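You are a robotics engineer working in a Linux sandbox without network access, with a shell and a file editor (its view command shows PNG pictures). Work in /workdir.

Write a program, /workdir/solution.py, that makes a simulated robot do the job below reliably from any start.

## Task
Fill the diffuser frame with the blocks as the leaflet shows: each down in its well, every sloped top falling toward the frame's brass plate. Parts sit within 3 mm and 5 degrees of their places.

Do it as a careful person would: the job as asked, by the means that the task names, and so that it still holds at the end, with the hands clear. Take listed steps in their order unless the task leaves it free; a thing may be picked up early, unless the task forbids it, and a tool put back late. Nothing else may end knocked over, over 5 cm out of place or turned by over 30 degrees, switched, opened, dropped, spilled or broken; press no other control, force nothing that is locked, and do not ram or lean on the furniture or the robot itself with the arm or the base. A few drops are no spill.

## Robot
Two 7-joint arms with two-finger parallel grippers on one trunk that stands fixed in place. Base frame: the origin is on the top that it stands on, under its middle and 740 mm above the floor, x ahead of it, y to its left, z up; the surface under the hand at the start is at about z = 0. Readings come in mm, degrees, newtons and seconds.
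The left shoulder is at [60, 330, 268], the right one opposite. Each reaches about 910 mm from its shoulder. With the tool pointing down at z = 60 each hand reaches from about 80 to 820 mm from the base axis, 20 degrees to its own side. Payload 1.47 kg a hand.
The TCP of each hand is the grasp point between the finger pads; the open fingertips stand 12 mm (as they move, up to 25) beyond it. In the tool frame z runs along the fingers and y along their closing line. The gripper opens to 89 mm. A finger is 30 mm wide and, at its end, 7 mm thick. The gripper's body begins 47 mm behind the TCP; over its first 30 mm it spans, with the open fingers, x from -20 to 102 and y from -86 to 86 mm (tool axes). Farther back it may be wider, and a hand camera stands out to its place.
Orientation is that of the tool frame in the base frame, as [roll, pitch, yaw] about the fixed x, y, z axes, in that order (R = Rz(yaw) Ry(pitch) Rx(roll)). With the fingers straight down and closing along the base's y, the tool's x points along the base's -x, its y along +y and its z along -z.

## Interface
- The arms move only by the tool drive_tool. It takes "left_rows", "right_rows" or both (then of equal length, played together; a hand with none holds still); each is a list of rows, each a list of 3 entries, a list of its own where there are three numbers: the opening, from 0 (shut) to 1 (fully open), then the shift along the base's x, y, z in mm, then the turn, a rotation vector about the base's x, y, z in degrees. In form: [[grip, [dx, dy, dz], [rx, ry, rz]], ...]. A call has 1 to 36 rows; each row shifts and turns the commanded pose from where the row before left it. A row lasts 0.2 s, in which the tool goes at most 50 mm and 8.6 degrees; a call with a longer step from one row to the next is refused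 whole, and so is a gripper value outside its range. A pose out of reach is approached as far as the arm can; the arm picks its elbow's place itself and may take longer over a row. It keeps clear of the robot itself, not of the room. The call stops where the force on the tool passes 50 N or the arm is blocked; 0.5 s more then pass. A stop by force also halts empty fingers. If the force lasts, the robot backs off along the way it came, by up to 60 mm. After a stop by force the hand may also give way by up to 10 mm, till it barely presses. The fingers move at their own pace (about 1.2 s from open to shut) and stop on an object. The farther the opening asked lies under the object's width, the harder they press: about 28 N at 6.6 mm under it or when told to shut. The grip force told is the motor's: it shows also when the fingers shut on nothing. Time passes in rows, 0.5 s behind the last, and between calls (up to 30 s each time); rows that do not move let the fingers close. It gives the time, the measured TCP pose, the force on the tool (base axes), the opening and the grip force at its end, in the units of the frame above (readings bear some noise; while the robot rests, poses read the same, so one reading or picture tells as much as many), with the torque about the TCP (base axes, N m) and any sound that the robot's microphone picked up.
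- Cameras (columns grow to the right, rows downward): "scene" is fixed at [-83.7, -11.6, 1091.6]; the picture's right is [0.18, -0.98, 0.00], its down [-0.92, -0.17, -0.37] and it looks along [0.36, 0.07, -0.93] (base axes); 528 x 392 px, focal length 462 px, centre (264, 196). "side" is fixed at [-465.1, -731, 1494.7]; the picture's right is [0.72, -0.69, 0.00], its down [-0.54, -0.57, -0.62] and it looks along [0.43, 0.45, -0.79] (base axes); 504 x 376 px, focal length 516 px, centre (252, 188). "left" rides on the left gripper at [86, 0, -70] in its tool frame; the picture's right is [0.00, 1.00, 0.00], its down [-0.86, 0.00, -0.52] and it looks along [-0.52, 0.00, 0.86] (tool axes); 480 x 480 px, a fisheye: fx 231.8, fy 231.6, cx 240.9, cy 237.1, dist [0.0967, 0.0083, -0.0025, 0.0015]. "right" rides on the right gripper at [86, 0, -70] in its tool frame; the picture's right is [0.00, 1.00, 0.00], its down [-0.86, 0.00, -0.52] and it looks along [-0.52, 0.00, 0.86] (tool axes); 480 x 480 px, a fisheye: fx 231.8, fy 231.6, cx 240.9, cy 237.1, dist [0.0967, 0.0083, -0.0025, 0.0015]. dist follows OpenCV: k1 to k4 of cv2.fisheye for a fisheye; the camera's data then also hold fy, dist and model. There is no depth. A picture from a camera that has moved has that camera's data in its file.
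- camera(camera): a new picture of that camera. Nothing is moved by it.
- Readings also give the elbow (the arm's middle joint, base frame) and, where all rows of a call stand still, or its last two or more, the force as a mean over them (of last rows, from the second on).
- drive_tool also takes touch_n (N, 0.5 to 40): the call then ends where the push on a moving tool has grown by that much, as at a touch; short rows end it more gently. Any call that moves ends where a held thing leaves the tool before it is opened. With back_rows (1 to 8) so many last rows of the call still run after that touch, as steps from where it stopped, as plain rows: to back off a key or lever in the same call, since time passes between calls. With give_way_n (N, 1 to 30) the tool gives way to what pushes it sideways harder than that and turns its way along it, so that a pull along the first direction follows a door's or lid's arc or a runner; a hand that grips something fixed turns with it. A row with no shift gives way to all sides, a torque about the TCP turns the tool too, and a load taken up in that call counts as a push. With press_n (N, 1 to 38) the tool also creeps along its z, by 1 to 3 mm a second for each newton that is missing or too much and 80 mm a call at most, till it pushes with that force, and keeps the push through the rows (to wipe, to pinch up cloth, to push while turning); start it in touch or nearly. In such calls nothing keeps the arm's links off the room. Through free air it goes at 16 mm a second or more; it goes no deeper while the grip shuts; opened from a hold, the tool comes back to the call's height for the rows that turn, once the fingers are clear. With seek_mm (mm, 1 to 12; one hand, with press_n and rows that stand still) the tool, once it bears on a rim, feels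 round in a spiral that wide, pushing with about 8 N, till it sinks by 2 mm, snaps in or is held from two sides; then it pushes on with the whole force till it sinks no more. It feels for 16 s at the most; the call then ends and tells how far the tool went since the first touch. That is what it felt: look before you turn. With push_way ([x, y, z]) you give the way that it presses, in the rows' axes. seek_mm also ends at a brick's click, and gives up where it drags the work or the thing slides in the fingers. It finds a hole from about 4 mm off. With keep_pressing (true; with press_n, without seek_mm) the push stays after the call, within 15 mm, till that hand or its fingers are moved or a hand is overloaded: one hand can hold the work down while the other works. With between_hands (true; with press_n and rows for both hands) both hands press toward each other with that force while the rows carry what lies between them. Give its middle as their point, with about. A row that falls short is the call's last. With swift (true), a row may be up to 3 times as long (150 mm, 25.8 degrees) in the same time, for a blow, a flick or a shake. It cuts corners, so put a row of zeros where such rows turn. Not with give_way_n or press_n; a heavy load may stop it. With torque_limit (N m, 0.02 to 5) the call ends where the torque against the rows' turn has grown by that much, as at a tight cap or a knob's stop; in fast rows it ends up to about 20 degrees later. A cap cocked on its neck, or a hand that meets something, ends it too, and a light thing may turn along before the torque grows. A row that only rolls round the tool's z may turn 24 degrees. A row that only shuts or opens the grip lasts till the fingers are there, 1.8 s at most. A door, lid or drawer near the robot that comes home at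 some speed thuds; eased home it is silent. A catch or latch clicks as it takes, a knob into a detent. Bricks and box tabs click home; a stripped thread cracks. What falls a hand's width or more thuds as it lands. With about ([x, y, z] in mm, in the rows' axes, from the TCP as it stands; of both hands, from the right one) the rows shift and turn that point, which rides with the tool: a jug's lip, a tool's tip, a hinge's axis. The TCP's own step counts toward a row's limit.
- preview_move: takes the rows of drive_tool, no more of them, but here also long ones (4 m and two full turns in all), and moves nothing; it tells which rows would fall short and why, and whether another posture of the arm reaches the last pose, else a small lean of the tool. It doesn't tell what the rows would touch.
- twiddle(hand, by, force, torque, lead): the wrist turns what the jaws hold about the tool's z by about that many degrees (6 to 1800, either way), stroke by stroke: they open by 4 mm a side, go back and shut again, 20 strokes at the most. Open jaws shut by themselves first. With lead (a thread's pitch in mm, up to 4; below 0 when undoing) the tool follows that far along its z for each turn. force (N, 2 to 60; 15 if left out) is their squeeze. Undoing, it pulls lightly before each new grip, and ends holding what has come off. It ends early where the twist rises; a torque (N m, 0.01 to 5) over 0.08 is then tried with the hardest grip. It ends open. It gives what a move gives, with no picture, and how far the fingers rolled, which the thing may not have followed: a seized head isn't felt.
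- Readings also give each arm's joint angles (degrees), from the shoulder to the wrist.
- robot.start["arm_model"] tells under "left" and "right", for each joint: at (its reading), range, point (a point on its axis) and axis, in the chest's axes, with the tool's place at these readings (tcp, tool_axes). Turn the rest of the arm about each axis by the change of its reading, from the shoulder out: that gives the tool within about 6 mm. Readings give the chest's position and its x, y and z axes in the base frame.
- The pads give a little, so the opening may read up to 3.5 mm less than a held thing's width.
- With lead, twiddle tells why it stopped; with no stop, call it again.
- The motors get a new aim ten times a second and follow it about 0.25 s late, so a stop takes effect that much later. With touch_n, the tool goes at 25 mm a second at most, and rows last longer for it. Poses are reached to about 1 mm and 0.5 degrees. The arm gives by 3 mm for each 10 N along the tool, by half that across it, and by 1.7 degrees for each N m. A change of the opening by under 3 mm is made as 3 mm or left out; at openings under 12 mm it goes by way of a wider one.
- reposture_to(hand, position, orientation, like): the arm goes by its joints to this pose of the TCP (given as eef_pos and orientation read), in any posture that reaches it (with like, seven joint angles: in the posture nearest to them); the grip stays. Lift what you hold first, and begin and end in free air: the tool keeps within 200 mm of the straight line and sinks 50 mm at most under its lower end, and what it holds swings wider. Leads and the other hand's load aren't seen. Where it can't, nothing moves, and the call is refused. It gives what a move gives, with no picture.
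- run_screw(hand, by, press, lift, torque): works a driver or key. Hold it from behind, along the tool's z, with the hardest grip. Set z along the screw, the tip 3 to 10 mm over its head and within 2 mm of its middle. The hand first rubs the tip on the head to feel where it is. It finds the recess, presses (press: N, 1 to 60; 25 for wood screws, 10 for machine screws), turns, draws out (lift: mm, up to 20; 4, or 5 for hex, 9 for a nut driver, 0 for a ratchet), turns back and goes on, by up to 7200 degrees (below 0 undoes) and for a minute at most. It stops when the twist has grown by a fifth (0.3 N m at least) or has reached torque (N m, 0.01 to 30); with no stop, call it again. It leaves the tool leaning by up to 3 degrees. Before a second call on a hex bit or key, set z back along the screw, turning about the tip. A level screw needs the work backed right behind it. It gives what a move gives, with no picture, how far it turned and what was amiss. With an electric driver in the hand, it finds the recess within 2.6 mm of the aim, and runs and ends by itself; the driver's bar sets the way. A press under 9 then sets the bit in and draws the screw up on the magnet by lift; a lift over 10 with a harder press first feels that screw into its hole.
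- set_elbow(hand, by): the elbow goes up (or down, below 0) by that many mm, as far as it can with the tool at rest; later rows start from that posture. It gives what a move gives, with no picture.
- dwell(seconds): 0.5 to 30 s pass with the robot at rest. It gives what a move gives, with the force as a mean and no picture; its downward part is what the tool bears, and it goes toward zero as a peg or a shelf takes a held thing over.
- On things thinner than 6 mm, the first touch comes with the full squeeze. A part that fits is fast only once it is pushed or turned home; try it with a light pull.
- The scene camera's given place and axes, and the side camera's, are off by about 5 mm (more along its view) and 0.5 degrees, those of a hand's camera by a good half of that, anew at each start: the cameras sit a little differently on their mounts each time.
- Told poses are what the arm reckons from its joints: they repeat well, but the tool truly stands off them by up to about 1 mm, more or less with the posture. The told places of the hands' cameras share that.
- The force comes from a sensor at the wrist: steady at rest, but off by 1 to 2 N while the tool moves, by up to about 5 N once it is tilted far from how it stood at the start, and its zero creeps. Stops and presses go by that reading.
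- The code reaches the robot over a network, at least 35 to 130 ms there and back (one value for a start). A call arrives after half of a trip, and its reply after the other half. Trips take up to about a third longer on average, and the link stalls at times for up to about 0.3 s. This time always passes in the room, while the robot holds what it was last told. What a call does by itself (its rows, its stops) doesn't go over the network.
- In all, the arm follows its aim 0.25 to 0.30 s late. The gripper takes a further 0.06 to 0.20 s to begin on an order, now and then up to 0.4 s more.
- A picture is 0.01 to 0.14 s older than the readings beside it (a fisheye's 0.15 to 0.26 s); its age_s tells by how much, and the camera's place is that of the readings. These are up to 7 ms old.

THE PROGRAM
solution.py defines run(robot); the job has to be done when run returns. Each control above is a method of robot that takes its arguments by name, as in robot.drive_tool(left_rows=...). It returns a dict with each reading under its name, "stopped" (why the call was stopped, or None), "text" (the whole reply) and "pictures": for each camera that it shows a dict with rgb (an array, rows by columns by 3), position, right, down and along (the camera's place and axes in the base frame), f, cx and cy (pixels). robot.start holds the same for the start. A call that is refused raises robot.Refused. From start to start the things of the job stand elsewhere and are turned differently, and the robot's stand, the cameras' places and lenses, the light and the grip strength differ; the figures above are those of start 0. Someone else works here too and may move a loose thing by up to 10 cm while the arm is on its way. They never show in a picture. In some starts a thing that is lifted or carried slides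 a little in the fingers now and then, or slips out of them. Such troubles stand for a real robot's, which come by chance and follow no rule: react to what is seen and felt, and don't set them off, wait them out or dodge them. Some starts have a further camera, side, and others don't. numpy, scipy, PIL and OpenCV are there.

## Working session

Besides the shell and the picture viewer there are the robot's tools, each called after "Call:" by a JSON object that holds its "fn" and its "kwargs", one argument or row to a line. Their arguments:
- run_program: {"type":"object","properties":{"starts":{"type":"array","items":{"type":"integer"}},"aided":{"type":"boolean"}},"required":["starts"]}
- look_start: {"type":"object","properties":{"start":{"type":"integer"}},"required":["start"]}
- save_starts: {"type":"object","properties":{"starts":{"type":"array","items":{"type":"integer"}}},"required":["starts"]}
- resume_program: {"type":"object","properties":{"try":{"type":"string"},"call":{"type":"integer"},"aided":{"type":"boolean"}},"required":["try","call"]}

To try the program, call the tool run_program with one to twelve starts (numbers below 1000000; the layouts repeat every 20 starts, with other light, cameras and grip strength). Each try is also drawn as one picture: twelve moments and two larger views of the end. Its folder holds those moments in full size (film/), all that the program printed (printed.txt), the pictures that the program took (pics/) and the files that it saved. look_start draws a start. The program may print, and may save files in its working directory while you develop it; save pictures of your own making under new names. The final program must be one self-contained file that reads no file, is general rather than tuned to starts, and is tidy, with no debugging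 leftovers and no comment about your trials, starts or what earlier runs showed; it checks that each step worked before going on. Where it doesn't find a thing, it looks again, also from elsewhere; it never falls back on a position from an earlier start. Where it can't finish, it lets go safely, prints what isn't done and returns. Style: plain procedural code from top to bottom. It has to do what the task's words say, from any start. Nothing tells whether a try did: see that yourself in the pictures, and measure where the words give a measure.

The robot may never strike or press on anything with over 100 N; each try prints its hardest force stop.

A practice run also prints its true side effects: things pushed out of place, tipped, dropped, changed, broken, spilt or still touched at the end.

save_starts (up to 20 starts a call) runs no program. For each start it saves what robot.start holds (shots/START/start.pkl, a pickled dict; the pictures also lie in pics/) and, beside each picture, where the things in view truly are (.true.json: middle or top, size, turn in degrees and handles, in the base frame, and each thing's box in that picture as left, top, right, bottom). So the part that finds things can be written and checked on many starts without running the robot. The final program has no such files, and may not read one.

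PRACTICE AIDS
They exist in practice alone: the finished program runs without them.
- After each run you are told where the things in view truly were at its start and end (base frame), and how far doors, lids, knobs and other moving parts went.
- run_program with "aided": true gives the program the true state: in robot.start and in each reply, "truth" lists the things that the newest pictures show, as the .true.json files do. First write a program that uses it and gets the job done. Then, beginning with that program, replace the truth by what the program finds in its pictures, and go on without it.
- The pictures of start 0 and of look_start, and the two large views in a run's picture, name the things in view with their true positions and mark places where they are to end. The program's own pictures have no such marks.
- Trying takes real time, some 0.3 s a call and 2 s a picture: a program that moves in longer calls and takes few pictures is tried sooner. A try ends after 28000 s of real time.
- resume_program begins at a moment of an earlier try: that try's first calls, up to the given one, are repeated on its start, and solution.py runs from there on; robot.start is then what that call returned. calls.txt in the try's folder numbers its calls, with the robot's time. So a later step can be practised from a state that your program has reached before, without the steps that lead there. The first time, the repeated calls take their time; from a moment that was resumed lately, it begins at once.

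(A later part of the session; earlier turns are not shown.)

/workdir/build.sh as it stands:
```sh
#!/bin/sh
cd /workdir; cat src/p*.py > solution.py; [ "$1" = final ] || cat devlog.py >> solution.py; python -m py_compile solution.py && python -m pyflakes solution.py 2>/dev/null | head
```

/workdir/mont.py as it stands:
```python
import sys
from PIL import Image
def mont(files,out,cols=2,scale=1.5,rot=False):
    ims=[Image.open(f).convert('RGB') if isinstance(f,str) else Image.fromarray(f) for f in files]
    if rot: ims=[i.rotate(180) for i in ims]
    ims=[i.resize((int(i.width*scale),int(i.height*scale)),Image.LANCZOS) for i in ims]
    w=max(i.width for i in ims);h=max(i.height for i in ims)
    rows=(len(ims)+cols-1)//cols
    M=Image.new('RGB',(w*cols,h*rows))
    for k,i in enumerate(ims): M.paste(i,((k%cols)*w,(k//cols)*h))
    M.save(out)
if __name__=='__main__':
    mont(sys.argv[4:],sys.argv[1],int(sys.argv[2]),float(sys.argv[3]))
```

```bash
cd /workdir; cat src/p5_plan.py
```

```text
# ---------------------------------------------------------------- planning a move

OPENINGS = (60.0, 50.0)                 # to take a block: the usual one, and one for tight places
RELEASE_OPENING = 50.0
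READY_HEIGHT = 21.0                     # of a block's foot over its place, for the last look
LAST_DROP = 3.0                         # a block may slide this far into its well by itself


def all_grasps(colour):
    """Tool poses in the block's own frame, and for each the share of the pads that lies on the block."""
    top, tip = HEIGHT[colour], fingertip(2 * HALF)
    heights = np.unique(np.maximum([top - 9, top - 13, top - 19, top - 30, top / 2, 0], 16))
    leans = (0, 8, -8, 16, -16) + tuple(sign * lean for lean in range(30, 181, 15) for sign in (1, -1))[:-1]
    height, side, lean, depth = grid(heights, (0, 90, 180, 270), leans, (6, 11, 16)).reshape(-1, 4).T
    grasps = pointing_down(np.outer(height, (0, 0, 1)), side, lean) @ pose(np.outer(depth - tip, (0, 0, 1)))
    pads = grid(np.linspace(-13.5, 13.5, 10), (-HALF + 1, HALF - 1), tip - np.arange(1, 38, 2)).reshape(-1, 3)
    shape = solid(block_corners(colour))
    on_block = distance_to(shape, carry(grasps, pads)).reshape(len(grasps), 10, 2, -1) < 0
    share = on_block.mean((1, 3)).min(1)
    good = (share > 0.33) & (solid_gaps(carry_spheres(grasps, PALM), [shape]) > 10)
    return grasps[good], share[good]


def hover(tools, load):
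    """The tool poses straight above these at which the hand and its load are at travelling height."""
    lowest = carry(tools @ load["grip"], block_corners(load["colour"]))[..., 2].min(-1)
    spheres = carry_spheres(tools, hand_spheres(OPENINGS[0]))
    return raised(tools, TRAVEL_Z + 4 - np.minimum(lowest, (spheres[..., 2] - spheres[..., 3]).min(-1)))


def hand_room(tools, opening, shapes):
    """The gap that the hand keeps on its way straight down to each pose; none where it points up."""
    room = np.where(tools[:, 2, 2] < -0.2, 40.0, -1)
    for lift in (0, 10, 20, 35, 50, 70, 90):
        free = room > 0
        if free.any():
            spheres = carry_spheres(raised(tools[free], lift), hand_spheres(opening))
            room[free] = np.minimum(room[free], solid_gaps(spheres, shapes))
    return room


def way_down(hand, tool, load, opening, shapes):
    """The best posture high above a tool pose from which the arm can go straight down to it, and the
    room that the arm has to spare; None if there is no such posture."""
    q, _ = postures(hand, tool[None])
    q = q[clearance(hand, q, opening, shapes) > 0]
    if not len(q):
        return None
    path, good = follow(hand, q, np.tile(tool, (len(q), 1, 1)), np.tile(hover(tool, load), (len(q), 1, 1)))
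    path = np.concatenate([q[None], path[1:-1:2], path[-1:]])
    spare, own = (clearance(hand, path.reshape(-1, 7), opening, near).reshape(len(path), -1).min(0)
                  for near in (shapes, []))
    spare = np.min([spare, clearance(hand, path[-1], opening, obstacles(travelling=True)),
                    clearance(hand, path[-1], OPENINGS[0], [], load)], 0)
    worth = np.where(good & (spare > 0), np.minimum(own, 25) - 6 * np.abs(q[:, 2]), -np.inf)
    return (path[-1, worth.argmax()], own[worth.argmax()]) if np.isfinite(worth.max()) else None


def reachable(hand, tools, opening, shapes):
    """A quick test of many tool poses: can the arm take them up at all?"""
    good = np.zeros(len(tools), bool)
    if len(tools):
        q, which = postures(hand, tools, (0, -45, 45))
        good[which[clearance(hand, q, opening, shapes) > -3]] = True
    return good


def plan_move(block, targets):
    """The best way to take a block to one of the targets (pose, well or None, extra cost), or None."""
    grasps, share = all_grasps(block["colour"])
    picks, shapes = block["pose"] @ grasps, obstacles(without=block)
    rooms = np.array([hand_room(picks, opening, shapes) for opening in OPENINGS])
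    narrow = rooms[1] > rooms[0] + 2
    narrow &= rooms[0] < 6
    room = np.where(narrow, rooms[1], rooms[0])
    lever = length((carry(picks, np.array([[0, 0, 10.0]]))[:, 0] - middle(block))[:, :2])
    cost = (narrow + tilt(picks @ turned("x", 180)) / 60 + lever / 100
            - 5 * np.minimum(share, 0.7) - np.minimum(room, 8) / 5)
    for failed in world["failed"]:
        cost += 2.0 * ((length(picks[:, :3, 3] - failed[:3, 3]) < 25) & (length(turn_between(picks, failed)) < 0.2))
    usable = np.flatnonzero(room > 2)
    options = []
    for index, (target, well, extra) in enumerate(targets):
        puts = raised(target, LAST_DROP * bool(well)) @ grasps[usable]
        fits = hand_room(puts, RELEASE_OPENING, shapes) > (2 if well else 5)
        total = cost[usable] + extra + tilt(puts @ turned("x", 180)) / (25 if well else 60)
        options += [(value, grasp, index) for value, grasp in zip(total[fits], usable[fits])]
    options.sort()
    nearest_first = sorted(HANDS, key=lambda hand: length(middle(block) - arms[hand]["foot"]))
    ways, best = {}, None
    for rank, hand in enumerate(nearest_first):
        wanted = np.unique([grasp for _, grasp, _ in options]).astype(int)
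        can_pick = set(wanted[reachable(hand, picks[wanted], OPENINGS[1], shapes)])
        left = [option for option in options if option[1] in can_pick][:400]
        puts = np.reshape([targets[index][0] @ grasps[grasp] for _, grasp, index in left], (-1, 4, 4))
        left = list(itertools.compress(left, reachable(hand, raised(puts, LAST_DROP), RELEASE_OPENING, shapes)))
        for value, grasp, index in left[:60]:
            value += 0.7 * rank
            if best and value > best["cost"] - 0.05:
                break
            load = {"colour": block["colour"], "grip": np.linalg.inv(grasps[grasp])}
            opening, (target, well, _) = OPENINGS[int(narrow[grasp])], targets[index]
            if (hand, grasp) not in ways:
                ways[hand, grasp] = way_down(hand, picks[grasp], load, opening, shapes)
            way = ways[hand, grasp]
            put = way and way_down(hand, raised(target, LAST_DROP) @ grasps[grasp], load, RELEASE_OPENING, shapes)
            if put:
                value += max(0, 18 - min(way[1], put[1])) / 9
                if not best or value < best["cost"]:
                    best = {"cost": value, "block": block, "hand": hand, "load": load, "opening": opening,
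                            "above": way[0], "target": target, "well": well}
    return best


def plan_put(hand, targets):
    """The first target that the held block can be taken to, as it sits in the fingers: (posture, pose, well)."""
    load, shapes = arms[hand]["load"], obstacles()
    for target, well, _ in targets:
        target = well_pose(well) if well else target
        tool = raised(target, LAST_DROP) @ np.linalg.inv(load["grip"])
        if hand_room(tool[None], RELEASE_OPENING, shapes)[0] > 0:
            way = way_down(hand, tool, load, RELEASE_OPENING, shapes)
            if way:
                return way[0], target, well
    raise Trouble(f"the {load['colour']} block can't be taken to its place in this grip")


def free_spots(block, lying, away_from=()):
    """Flat places for a block with room around them, best those on the mat where the hands work at ease."""
    places = desk_places()[::3, ::3].reshape(-1, 3)
    inside = inside_by(world["mat"], MAT_SIZE, places)
    places[:, 2] = MAT_SIZE[2] * (inside > 0)
    reach = max(30.0, lying * (HEIGHT[block["colour"]] / 2 + 8))
    shapes = scene_solids(block) + [leaflet_solid()] + [furniture_solid(*box) for box in WALLS]
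    room = np.min([distance_to(shape, places + (0, 0, 20)) for shape in shapes], 0) - reach
    from_feet = np.min([length(places - arms[hand]["foot"]) for hand in HANDS], 0)
    worth = (np.minimum(room, 90) + 25 * (inside > 0) - np.abs(from_feet - 330) / 6
             - np.abs(places[:, 1] - world["mat"][1, 3]) / 15)
    low, high = np.array(DESK)[:, :2] + world["mat"][:2, 3]
    good = np.all((places[:, :2] > low + reach + 80) & (places[:, :2] < high - reach - 60), 1)
    good &= (np.abs(inside) > reach + 8) & (room > 12) & (from_feet > 130 + reach) & (length(places) > 100 + reach)
    for point in away_from:
        good &= length((places - point)[:, :2]) > 150
    for failed in world["failed"]:
        worth -= 40 * (length((places - failed[:3, 3])[:, :2]) < 60)
    spots = []
    while len(spots) < 4 and good.any():
        spots.append(places[np.where(good, worth, -np.inf).argmax()])
        good &= length(places - spots[-1]) > 100
    return spots


def open_wells(colour):
    taken = [block["well"] for block in world["blocks"]]
    return [well for well, wanted in world["plan"].items() if wanted == colour and well not in taken]


def well_targets(block):
    return [(well_pose(well), well, length(well_pose(well)[:3, 3] - middle(block)) / 400)
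            for well in open_wells(block["colour"])]


def standing_targets(spot):
    return [(pose(spot) @ turned("z", yaw), None, 0.3 if yaw % 90 else 0) for yaw in range(0, 360, 45)]


def lying_targets(colour, spot, yaw):
    at = pose(spot + (0, 0, HALF)) @ turned("z", yaw) @ turned("y", -90)
    return [(centred(colour, at @ turned("z", roll)), None, 0) for roll in (0, 90, 180, 270)]


def aside_targets(block, away_from=()):
    """Poses in free places, standing or lying."""
    targets = [target for spot in free_spots(block, False, away_from)[:2] for target in standing_targets(spot)]
    for spot, yaw in itertools.product(free_spots(block, True, away_from)[:2], (0, 90, 180, 270)):
        targets += [(at, None, 1.5) for at, _, _ in lying_targets(block["colour"], spot, yaw)]
    return targets


def leads_to(move, next_step):
    """Whether the next step could be planned after this move."""
    block, here = move["block"], move["block"]["pose"]
    block["pose"] = move["target"]
    possible = next_step(block)
    block["pose"] = here
    return bool(possible)


def into_well(block):
    return plan_move(block, well_targets(block)) if tilt(block["pose"]) < 45 else None


def stand_up(block):
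    """A move that stands a block where it can be taken into its well."""
    for spot in free_spots(block, False):
        move = plan_move(block, standing_targets(spot))
        if move and (block["colour"] != next_colour() or leads_to(move, into_well)):
            return move
    return None


def lay_handy(block):
    """A move that lays a block where it can be stood up."""
    for spot, yaw in itertools.product(free_spots(block, True), (0, 90, -90, 180)):
        move = plan_move(block, lying_targets(block["colour"], spot, yaw))
        if move and leads_to(move, stand_up):
            return move
    return None


def next_colour():
    return next((colour for colour in COLOURS if open_wells(colour)), None)


def next_move():
    """First clears the frame of stray blocks. Then takes a block of the colour that is due into its well,
    by way of another place if need be; failing that, clears away a block that is in the way."""
    loose = [block for block in world["blocks"] if not block["well"]]
    for block in loose:
        if inside_by(world["frame"], FRAME_SIZE, middle(block)[None])[0] > -HALF:
            move = stand_up(block) or plan_move(block, aside_targets(block))
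            if move:
                return move
    due = sorted((block for block in loose if block["colour"] == next_colour()),
                 key=lambda block: (tilt(block["pose"]) > 8, length(middle(block) - world["frame"][:3, 3])))
    for step, block in itertools.product((into_well, stand_up, lay_handy), due):
        move = step(block)
        if move:
            return move
    if not due:
        return None
    needed = np.array([middle(block) for block in due] + [target[:3, 3] for target, _, _ in well_targets(due[0])])
    gaps = [length((needed - middle(block))[:, :2]).min() for block in loose]
    for index in np.argsort(gaps):
        move = 0 < gaps[index] < 145 and plan_move(loose[index], aside_targets(loose[index], needed))
        if move:
            return move
    return None
```

```bash
cd /workdir; cat src/p6_job.py; cat devlog.py; cat harness.py
```

```text
# ---------------------------------------------------------------- looking round

def find_desk(robot):
    """Finds the mat, which tells where the desk and the walls are."""
    views = [make_view(camera, picture) for camera, picture in robot.start["pictures"].items()]
    for _ in range(3):
        mat = find_mat(views)
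        if mat is not None:
            world["mat"] = mat
            return
        for hand in HANDS:
            drive(robot, hand, turned("z", 10 * (hand == "left") - 5) @ raised(tool_pose(hand), 30), touch_n=10)
            arms[hand]["rest"] = posture(hand)
        views = [look(robot, camera) for camera in robot.start["pictures"]]
    raise Trouble("the mat is not to be seen")


def viewpoints(hand):
    """Poses from which a hand's camera takes in the desk and the leaflet, each with some alternatives."""
    centre = pose(world["mat"][:3, 3] * (1, 1, 0))
    goals = [around_foot(hand, [-30, -20, -10, 0], 260, 280), around_foot(hand, [20, 30], 370, 290),
             around_foot(hand, [65, 55], 300, 280)]
    for yaw, ahead, height, lean in ((90, -10, 210, 0), (165, 30, 190, 0), (-10, 0, 240, -15)):
        goal = centre @ turned("z", yaw * arms[hand]["side"]) @ pointing_down((ahead, 0, height), 0, lean)
        goals.append(raised(goal, np.array([0, 40])))
    if hand == "right" and "plan" not in world:
        goals.append(centre @ pointing_down([(20, -100, 200), (20, -100, 240)], 180, -15))
    return goals


def tour(robot):
    """Pictures from all round. Each tour after the first looks from somewhat other places."""
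    world["tours"] += 1
    random = np.random.default_rng(world["tours"])
    views = []
    for hand in sorted(HANDS, key=lambda hand: -np.abs(posture(hand) - arms[hand]["rest"]).max()):
        for goals in viewpoints(hand):
            if world["tours"] > 1:
                aside = pose(random.uniform(-70, 70, (3, 3)) * (1, 1, 0.3)) @ goals[0]
                goals = np.concatenate([aside @ turned("z", random.uniform(-30, 30, 3)), goals])
            try:
                travel_to(robot, hand, goals)
            except Trouble:
                continue
            views.append(look(robot, hand))
    return views


def set_frame(frame):
    """The seated blocks go with the frame."""
    world["frame"] = frame
    for block in world["blocks"]:
        if block["well"]:
            block["pose"] = well_pose(block["well"])


def well_of(block):
    """The well of its colour in which a block sits as it should, or None."""
    for well in open_wells(block["colour"]):
        proper = dict(block, pose=well_pose(well))
        if length(middle(block) - middle(proper)) < 4 and length(turn_between(block["pose"], proper["pose"])) < 0.1:
            return well
    return None


def gone(block, views):
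    """Whether the views show something else where a block was last known to be."""
    corners = carry(block["pose"], block_corners(block["colour"]))
    faces = corners[FACE_CORNERS]
    points = (0.6 * faces + 0.4 * faces.mean(1, keepdims=True)).reshape(-1, 3)
    shapes = scene_solids() + [leaflet_solid()]
    votes = [sample(view["evidence"][block["colour"]], project(view, points[in_sight(view, points, shapes)]))
             for view in views if length(eye(view)[:3, 3] - points.mean(0)) < 450]
    votes = np.concatenate(votes + [[]])
    return len(votes) > 3 and np.mean(votes > -0.5) < 0.5


def forget(block):
    world["blocks"] = [known for known in world["blocks"] if known is not block]


def confirm(block, views):
    """Whether new views show a block where it was known to be, with its top sloping as it did.
    Corrects the pose of a loose block by them."""
    colour, shapes = block["colour"], scene_solids(block)
    views = nearest_views(views, colour, block["pose"], shapes)
    at, score, count = fit(colour, block["pose"], views, CLOSE, shapes)
    rolled = best_fit(colour, block["pose"] @ turned("z", [90, 180, 270]), views, CLOSE, shapes)[0]
    if gone(block, views) or (count > 20 and score < max(0.25, rolled - 0.1)):
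        return False
    if not block["well"]:
        block["pose"] = at
    return True


def find_again(block, views):
    """Whether a loose block is still about where it was, in whatever way it lies there."""
    score, block["pose"] = fit_block(block["colour"], block["pose"], views, scene_solids(block))
    return score > 0.33 and not gone(block, views)


def survey(robot):
    """Finds the frame, the leaflet's plan and the blocks, or checks what is known of them."""
    for _ in range(3):
        views = tour(robot)
        frame = find_frame(views)
        if frame is None:
            continue
        set_frame(frame)
        if "plan" not in world:
            calibrate(views)
            guesses = world["mat"] @ pose(grid([-12, 0, 12], [-12, 0, 12], [0]).reshape(-1, 3))
            world["mat"] = best_fit("mat", guesses, views, RESTING, ())[1]
            world.update(read_leaflet(views))
            if "plan" not in world:
                continue
            find_blocks(views)
            calibrate(views)
        for block in world["blocks"]:
            if not (confirm if block["well"] else find_again)(block, views):
                forget(block)
        if any(map(missing, COLOURS)):
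            find_blocks(views)
        for block in world["blocks"]:
            block["well"] = block["well"] or well_of(block)
        if not any(map(missing, COLOURS)):
            return
    if "plan" not in world:
        raise Trouble("the frame and the leaflet are not to be seen")


# ---------------------------------------------------------------- handling a block

def holding(hand):
    return abs(now[hand + "_gripper_width"] - 2 * HALF) < 6


def lower(robot, hand, goal):
    """Goes down to a pose, and gives up at a touch."""
    stopped = drive(robot, hand, goal, step=10, touch_n=8)
    if stopped or length(tool_pose(hand)[:3, 3] - goal[:3, 3]) > 4:
        raise Trouble(f"the {hand} hand did not get down: {stopped or 'out of reach'}")


def pick(robot, move):
    """Takes a block up, looking at it and its neighbours twice on the way down."""
    hand, block, grasp = move["hand"], move["block"], np.linalg.inv(move["load"]["grip"])
    near = [known for known in world["blocks"] if not known["well"] and length(middle(known) - middle(block)) < 170]
    travel(robot, hand, move["above"])
    set_fingers(robot, hand, move["opening"])
    views = []
    for last_look in (False, True):
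        views.append(look(robot, hand))
        if any(gone(known, views[-1:]) for known in near) or not confirm(block, views):
            raise Trouble(f"the {block['colour']} block or one near it is not where it was")
        tool = block["pose"] @ grasp
        fingers = carry_spheres(tool, finger_spheres(move["opening"]))
        clear = block_solid(block)["corners"][:, 2].max() + 15 - (fingers[:, 2] - fingers[:, 3]).min()
        drive(robot, hand, raised(tool, tool_pose(hand)[2, 3] - tool[2, 3]))
        lower(robot, hand, raised(tool, 0 if last_look else clear))
    set_fingers(robot, hand, 0)
    if not holding(hand):
        raise Trouble(f"the fingers did not shut on the {block['colour']} block")
    forget(block)
    arms[hand]["load"] = dict(move["load"])
    rise(robot, hand)


def held_block(hand):
    load = arms[hand]["load"]
    return {"colour": load["colour"], "pose": tool_pose(hand) @ load["grip"], "well": None}


def measure_grip(hand, view):
    """Finds how the block sits in the fingers now. Returns how far it has slid, or None if that is not to be seen."""
    block, tool = held_block(hand), tool_pose(hand)
    colour, spread, shapes = block["colour"], (5, 1.5, 5, 0.4, 6, 0.4), scene_solids()
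    score, at = best_fit(colour, [block["pose"]], [view], spread, shapes, tool)
    slides = grid([-10, 0, 10], [0], [-8, 0, 8, 16, 24], [0], [-14, 0, 14], [0]).reshape(-1, 6)
    guesses = [tool @ twisted(slide) @ arms[hand]["load"]["grip"] for slide in slides]
    slid = best_fit(colour, guesses, [view], spread, shapes, tool)
    if slid[0] > score + 0.03:
        score, at = slid
    otherwise = best_fit(colour, lookalikes(colour, at)[1:], [view], spread, shapes, tool)
    if otherwise[0] > max(score + 0.08, 0.45):
        score, at = otherwise
    if score < 0.28:
        return None
    arms[hand]["load"]["grip"] = np.linalg.inv(tool) @ at
    return length(carry(at, block_corners(colour)) - carry(block["pose"], block_corners(colour))).max()


def follow_frame(hand, view):
    """Finds the frame again in a view from over it. Returns how far it has moved."""
    before = world["frame"]
    shapes = scene_solids()[1:] + [block_solid(held_block(hand))]
    frame, score, _ = fit("frame", before, [view], (4, 4, 1, 0.005, 0.005, 2), shapes)
    if score < 0.25:
        raise Trouble("the frame is not where it was")
    set_frame(frame)
    return length(frame[:3, 3] - before[:3, 3])


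def all_as_planned(robot, hand, well):
    """Measures the held block and, over a well, the frame. Returns whether they have stayed near their places."""
    view = look(robot, hand)
    if not holding(hand):
        raise Trouble(f"the block slipped out of the {hand} hand")
    slid = measure_grip(hand, view)
    if not well:
        return slid is None or slid < 8
    return slid is not None and slid + follow_frame(hand, view) < 8


def tool_over(hand, place, height):
    return raised(place, height) @ np.linalg.inv(arms[hand]["load"]["grip"])


def height_over(hand, place):
    return held_block(hand)["pose"][2, 3] - place[2, 3]


def bring_down(robot, hand, target, well):
    """Lowers the held block to its place, taking aim high over it and again just over it. Returns
    whether it got there."""
    for height in (READY_HEIGHT, -1):
        if not all_as_planned(robot, hand, well):
            return False
        place = well_pose(well) if well else target
        drive(robot, hand, tool_over(hand, place, height_over(hand, place)), touch_n=8)
        if height > 0 and drive(robot, hand, tool_over(hand, place, height), step=10, touch_n=6):
            return False
    drive(robot, hand, tool_over(hand, place, -1), step=2, touch_n=16 if well else 5)
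    return holding(hand) and height_over(hand, place) < 6


def put(robot, hand, targets):
    """Sets the held block down at the first of the targets that it can be taken to, and checks it there."""
    for _ in range(6):
        above, target, well = plan_put(hand, targets)
        travel(robot, hand, above)
        if bring_down(robot, hand, target, well):
            break
    else:
        world["failed"].append(tool_pose(hand))
        raise Trouble("the block does not go down into its place")
    block = dict(held_block(hand), pose=well_pose(well) if well else target)
    let_go(robot, hand)
    world["blocks"].append(block)
    if not confirm(block, [look(robot, hand)]):
        forget(block)
        raise Trouble(f"the {block['colour']} block did not stay where it was put")
    block["well"] = well_of(block)
    set_frame(world["frame"])


def let_go(robot, hand):
    arms[hand]["load"] = None
    if arms[hand]["opening"] < RELEASE_OPENING:
        set_fingers(robot, hand, np.clip(now[hand + "_gripper_width"] + 10, RELEASE_OPENING, FULL_OPENING))
    rise(robot, hand)


def get_clear(robot, hand):
    """After a step that did not work: sets down what the hand still holds, and goes up."""
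    try:
        if arms[hand]["load"] and holding(hand):
            put(robot, hand, aside_targets(held_block(hand)))
    except (Trouble, robot.Refused):
        if arms[hand]["load"] and holding(hand):
            drive(robot, hand, raised(tool_pose(hand), -tool_pose(hand)[2, 3]), step=5, touch_n=5)
    let_go(robot, hand)


# ---------------------------------------------------------------- the job

def make_move(robot, move):
    hand = move["hand"]
    try:
        pick(robot, move)
        targets = [(move["target"], move["well"], 0)]
        put(robot, hand, targets + (well_targets(held_block(hand)) if move["well"] else []))
    except (Trouble, robot.Refused):
        world["failed"].append(move["block"]["pose"] @ np.linalg.inv(move["load"]["grip"]))
        get_clear(robot, hand)
        raise


def fill_frame(robot):
    """Puts the blocks in, colour by colour, and ends once a last look round finds them all in place."""
    setbacks = 0
    for _ in range(60):
        if not next_colour():
            survey(robot)
        if not next_colour():
            return
        try:
            move = next_move()
            if not move:
                raise Trouble(f"no {next_colour()} block can be taken")
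            make_move(robot, move)
            setbacks = 0 if move["well"] else setbacks
        except (Trouble, robot.Refused) as trouble:
            setbacks += 1
            if setbacks > 6:
                raise
            print(f"Looking again: {trouble}")
            survey(robot)


def run(robot):
    for state in (now, arms, mounts, neutrals, world):
        state.clear()
    world.update(blocks=[], failed=[], tours=0)
    read(robot.start)
    for hand in HANDS:
        set_up_arm(robot, hand)
    try:
        find_desk(robot)
        for hand in HANDS:
            park(robot, hand)
        survey(robot)
        fill_frame(robot)
        for hand in HANDS:
            park(robot, hand)
    except (Trouble, robot.Refused) as trouble:
        print(f"Stopped: {trouble}")
    seated = [block["colour"] for block in world["blocks"] if block["well"]]
    left = [f"{COUNT[colour] - seated.count(colour)} {colour}" for colour in COLOURS if seated.count(colour) < COUNT[colour]]
    print(f"Not done: these blocks are not in their wells: {', '.join(left)}." if left else "All blocks are in their wells.")


# ======== development logging
import pickle, time as _time
_shots = []; _t0 = _time.time(); _print = print
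def print(*a, **k):
    with open('log.txt', 'a') as f: _print(*a, file=f)
    if str(a[0]).startswith(('All', 'Not done', 'Stopped')): _print(*a)
def _desc(at, kind=None):
    c = at[:3, 3] if kind in (None, 'frame') else carry(at, np.array([[0, 0, HEIGHT[kind] / 2 + 2.9]]))[0]
    return '(%.1f %.1f %.1f) yaw %.1f tilt %.1f' % (*c, np.degrees(np.arctan2(at[1, 0], at[0, 0])), tilt(at))
def _truth(at, kind):
    T = now.get('truth')
    if not T: return ''
    c = carry(at, np.array([[0, 0, 14 if kind == 'frame' else HEIGHT[kind] / 2 + 2.9]]))[0]
    t = min(T, key=lambda t: length(c - t['centre']))
    return ' | true %s yaw %s tilt %s err %s' % (t['centre'], t['yaw'], t['tilt'], (c - t['centre']).round(1).tolist())
def _log(*a): print('[%4.0f|%4.0f]' % (now['t'], _time.time() - _t0), *a, flush=True)
def _wrap(name, after=None, before=None):
    f = globals()[name]
    def g(*a, **k):
        b = before(*a, **k) if before else None
        r = f(*a, **k)
        if after: after(r, *a, **k)
        return r
    globals()[name] = g
_last = {}
_make_view = make_view
def make_view(camera, picture):
    import copy
    _shots.append(dict(cam=camera, tag='', pic=picture, truth=now.get('truth'), now={k: v for k, v in now.items() if k not in ('truth', 'arm_model', 'text')},
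                       world=copy.deepcopy(world), mounts=dict(mounts), arms={h: {k: copy.deepcopy(arms[h][k]) for k in ('load', 'opening', 'rest')} for h in HANDS}))
    return _make_view(camera, picture)
_wrap('best_fit', after=lambda r, *a, **k: _last.setdefault('scores', []).append(round(float(r[0]), 2)))
_wrap('fit', after=lambda r, *a, **k: (_last.update(fit=r), _last.setdefault('fits', []).append(r[1:])))
_wrap('fit_block', after=lambda r, *a, **k: _last.update(fb=r))
def _after_survey(r, robot):
    _log('survey done #%d' % len(_shots), 'frame', _desc(world['frame']), _truth(world['frame'], 'frame'), 'missing', [missing(c) for c in COLOURS], 'seated', sum(bool(b['well']) for b in world['blocks']))
    for b in world['blocks']:
        if not b['well'] and (tilt(b['pose']) > 1 or inside_by(world['frame'], FRAME_SIZE, middle(b)[None])[0] > -20): print('       ', b['colour'], _desc(b['pose'], b['colour']), _truth(b['pose'], b['colour']))
_wrap('survey', after=_after_survey)
_wrap('tour', after=lambda r, robot: _log('tour', len(r), 'views up to #%d' % (len(_shots) - 1)))
def _before_move(robot, m):
    b = m['block']; G = np.linalg.inv(m['load']['grip']); X = turned('x', 180)
    _log('MOVE', b['colour'], m['hand'], _desc(b['pose'], b['colour']), 'lean %.0f>%.0f' % (tilt(b['pose'] @ G @ X), tilt(m['target'] @ G @ X)), 'across' if abs(G[0, 1]) > .5 else 'along',
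         'depth %.0f open %d cost %.1f' % (HEIGHT[b['colour']] - (G @ pose((0, 0, 24)))[2, 3], m['opening'], m['cost']), '->', tuple(map(int, m['well'])) if m['well'] else _desc(m['target']))
_wrap('make_move', before=_before_move)
def _after_confirm(r, b, views):
    if len(views) <= 2 or not r: _log('   confirm #%d' % (len(_shots) - 1), r, b['colour'], b['well'] and tuple(map(int, b['well'])), _desc(b['pose'], b['colour']), 'score %.2f n %d' % _last['fits'][0], 'rolled', _last['scores'], _truth(b['pose'], b['colour']))
_wrap('confirm', after=_after_confirm, before=lambda *a: _last.update(scores=[], fits=[]))
_wrap('gone', after=lambda r, b, v: r and _log('   GONE #%d' % (len(_shots) - 1), b['colour'], _desc(b['pose'], b['colour']), _truth(b['pose'], b['colour'])))
_wrap('find_again', after=lambda r, b, v: r or _log('   not found again', b['colour'], _desc(b['pose'], b['colour']), _last['fb'][0], _truth(b['pose'], b['colour'])))
_wrap('measure_grip', before=lambda *a: _last.update(scores=[]), after=lambda r, h, v: _log('   grip #%d moved %.1f' % (len(_shots) - 1, -1 if r is None else r), _last['scores'], _desc(held_block(h)['pose'], arms[h]['load']['colour']), _truth(held_block(h)['pose'], arms[h]['load']['colour'])))
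_wrap('follow_frame', after=lambda r, h, v: _log('   frame moved %.1f score %.2f n %d' % (r, *_last['fit'][1:]), _desc(world['frame']), _truth(world['frame'], 'frame')))
def _after_drive(r, robot, hand, goal, step=35, **k):
    if r or step == 2: _log('   drive', 'off', (tool_pose(hand)[:3, 3] - goal[:3, 3]).round(1).tolist(), 'F', now[hand + '_wrist_force'], 'w', now[hand + '_gripper_width'], str(r)[:90])
_wrap('drive', after=_after_drive)
_wrap('get_clear', before=lambda robot, h: _log('GET CLEAR', h, repr(__import__('sys').exc_info()[1])[:200]))
_run = run
def run(robot):
    _rep = robot.reposture_to
    class _R:
        Refused = robot.Refused; start = robot.start
        def __getattr__(self, n):
            f = getattr(robot, n)
            def g(**k):
                try: r = f(**k)
                except robot.Refused as e:
                    _log('   REFUSED', n, str(e)[:300], {a: np.round(b).tolist() for a, b in k.items() if a in ('position', 'like')}, np.round(now[k.get('hand', 'left') + '_joint angles']).tolist()); raise
                if n == 'reposture_to' and (r['stopped'] or np.abs(np.subtract(r[k['hand'] + '_joint angles'], k['like'])).max() > 15): _log('   REPOSTURE', r['stopped'], np.round(k['like']).tolist(), np.round(r[k['hand'] + '_joint angles']).tolist())
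                return r
            return g
    try:
        _run(_R())
    finally:
        for s in _shots: s['pic'] = dict(s['pic'], rgb=cv2.imencode('.png', s['pic']['rgb'])[1])
        pickle.dump(_shots, open('shots.pkl', 'wb'))
        _log('end')
import types, glob, sys, time
sys.path.insert(0,'/workdir')
import dev
for _f in sorted(glob.glob('/workdir/src/p*.py')): exec(compile(open(_f).read(),_f,'exec'))
np.set_printoptions(precision=1,suppress=True,linewidth=170)
FR={0:(378,102),1:(328,102),2:(378,52),3:(378,102),4:(328,102),5:(328,102),6:(378,-48),7:(328,102),8:(378,-48),9:(328,102),10:(328,102),11:(378,-48),12:(328,52),13:(328,102),14:(328,102),15:(328,102),16:(328,102),17:(378,102),18:(328,102),19:(378,52)}
def setup(s):
    robot=types.SimpleNamespace(start=dev.start(s)); now.clear(); world.clear(); read(robot.start)
    for h in HANDS: set_up_arm(robot,h)
    fx,fy=FR[s%20]
    world['mat']=pose((fx-9,fy,8)); world['frame']=pose((fx,fy,8))@turned('z',-90); world['blocks']=[]
    return robot
import pickle
from mont import mont
COL={46:'white',71:'yellow',96:'red',121:'blue'}
def tblocks(T):
    out=[]
    for t in T:
        if 'block' not in t['name']: continue
        c=COL[int(t['size'][2])]; h=t['size'][2]
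        R=turned('z',t['yaw'])
        if t['tilt']>45: R=R@turned('y',90)
        out.append({'colour':c,'pose':pose(t['centre'])@R@pose((0,0,-h/2)),'tilt':t['tilt'],'t':t})
    return out
def load_views(f,cams=HANDS):
    V=[]
    for sh in pickle.load(open(f,'rb')):
        if sh['cam'] not in cams: continue
        now.update(sh['now'])
        for h in HANDS: arms[h]['opening']=now[h+'_gripper_width']
        v=make_view(sh['cam'],sh['pic']); v.update(tag=sh['tag'],rgb=sh['pic']['rgb'],truth=sh['truth'],now=dict(sh['now'])); V.append(v)
    return V
def draw(v,bodies,scale=2,mask=True,shapes=()):
    im=cv2.resize(v['rgb'] if 'rgb' in v else np.uint8(v['image']),None,fx=scale,fy=scale,interpolation=cv2.INTER_CUBIC)
    if mask:
        m=cv2.resize(np.uint8(v['depth']<4000),None,fx=scale,fy=scale,interpolation=cv2.INTER_NEAREST)
        cv2.drawContours(im,cv2.findContours(m,cv2.RETR_LIST,cv2.CHAIN_APPROX_NONE)[0],-1,(255,0,255),1)
    for kind,at in bodies:
        e=find_edges(v,kind,at,shapes)
        if e:
            ag=agreement(e[2],e[3],np.zeros(len(e[0])),0.9).max(1)
            for p,a in zip(project(v,e[0]),ag):
                cv2.circle(im,tuple(int(round(x*16)) for x in (p+0.5)*scale-0.5),14,(0,255,0) if a>0.4 else (255,255,0) if a>0.15 else (255,0,0),-1,cv2.LINE_AA,4)
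    return im
def desc(at,kind=None):
    c=at[:3,3] if kind in(None,'frame') else carry(at,np.array([[0,0,HEIGHT[kind]/2+3]]))[0]
    return '%7.1f %7.1f %6.1f yaw %7.1f tilt %5.1f'%(*c,np.degrees(np.arctan2(at[1,0],at[0,0])),tilt(at))
def showmounts():
    for h,m in mounts.items(): print('  mount',h,m[:3,3].round(2).tolist(),np.degrees(Rotation.from_matrix(m[:3,:3]).as_rotvec()).round(2).tolist())

import copy
_cache={}
def shots(run):
    if run not in _cache:
        _cache[run]=pickle.load(open(glob.glob(f'runs/{run}*/shots.pkl')[0],'rb'))
    return _cache[run]
def shot(run,k):
    S=shots(run); sh=S[k]
    if not arms or arms.get('_run')!=run and False: pass
    if _cache.get('cur')!=run:
        s=int(glob.glob(f'runs/{run}*')[0].split('start')[1]); 
        robot=types.SimpleNamespace(start=dev.start(s%20)); now.clear(); read(robot.start)
        for h in HANDS: set_up_arm(robot,h)
        _cache['cur']=run
    now.update(sh['now']); world.clear(); world.update(copy.deepcopy(sh['world'])); mounts.clear(); mounts.update(sh['mounts'])
    for h in HANDS: arms[h].update(copy.deepcopy(sh['arms'][h]))
    pic=dict(sh['pic']); pic['rgb']=cv2.imdecode(pic['rgb'],1)
    v=make_view(sh['cam'],pic); v.update(rgb=pic['rgb'],truth=sh['truth'],k=k)
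    return v
def crop(im,v,p,scale,r=70):
    c=project(v,np.array(p,float)[None])[0]*scale; x,y=int(c[0]),int(c[1]); R=int(r*scale)
    im=cv2.copyMakeBorder(im,R,R,R,R,cv2.BORDER_CONSTANT); return im[y:y+2*R,x:x+2*R]
def evim(v,kind,scale):
    e=np.uint8((v['evidence'][kind]+1)*127); return cv2.resize(np.dstack([e]*3),None,fx=scale,fy=scale,interpolation=cv2.INTER_NEAREST)
```

```bash
cd /workdir; ./build.sh
```

```text
(no output)
```

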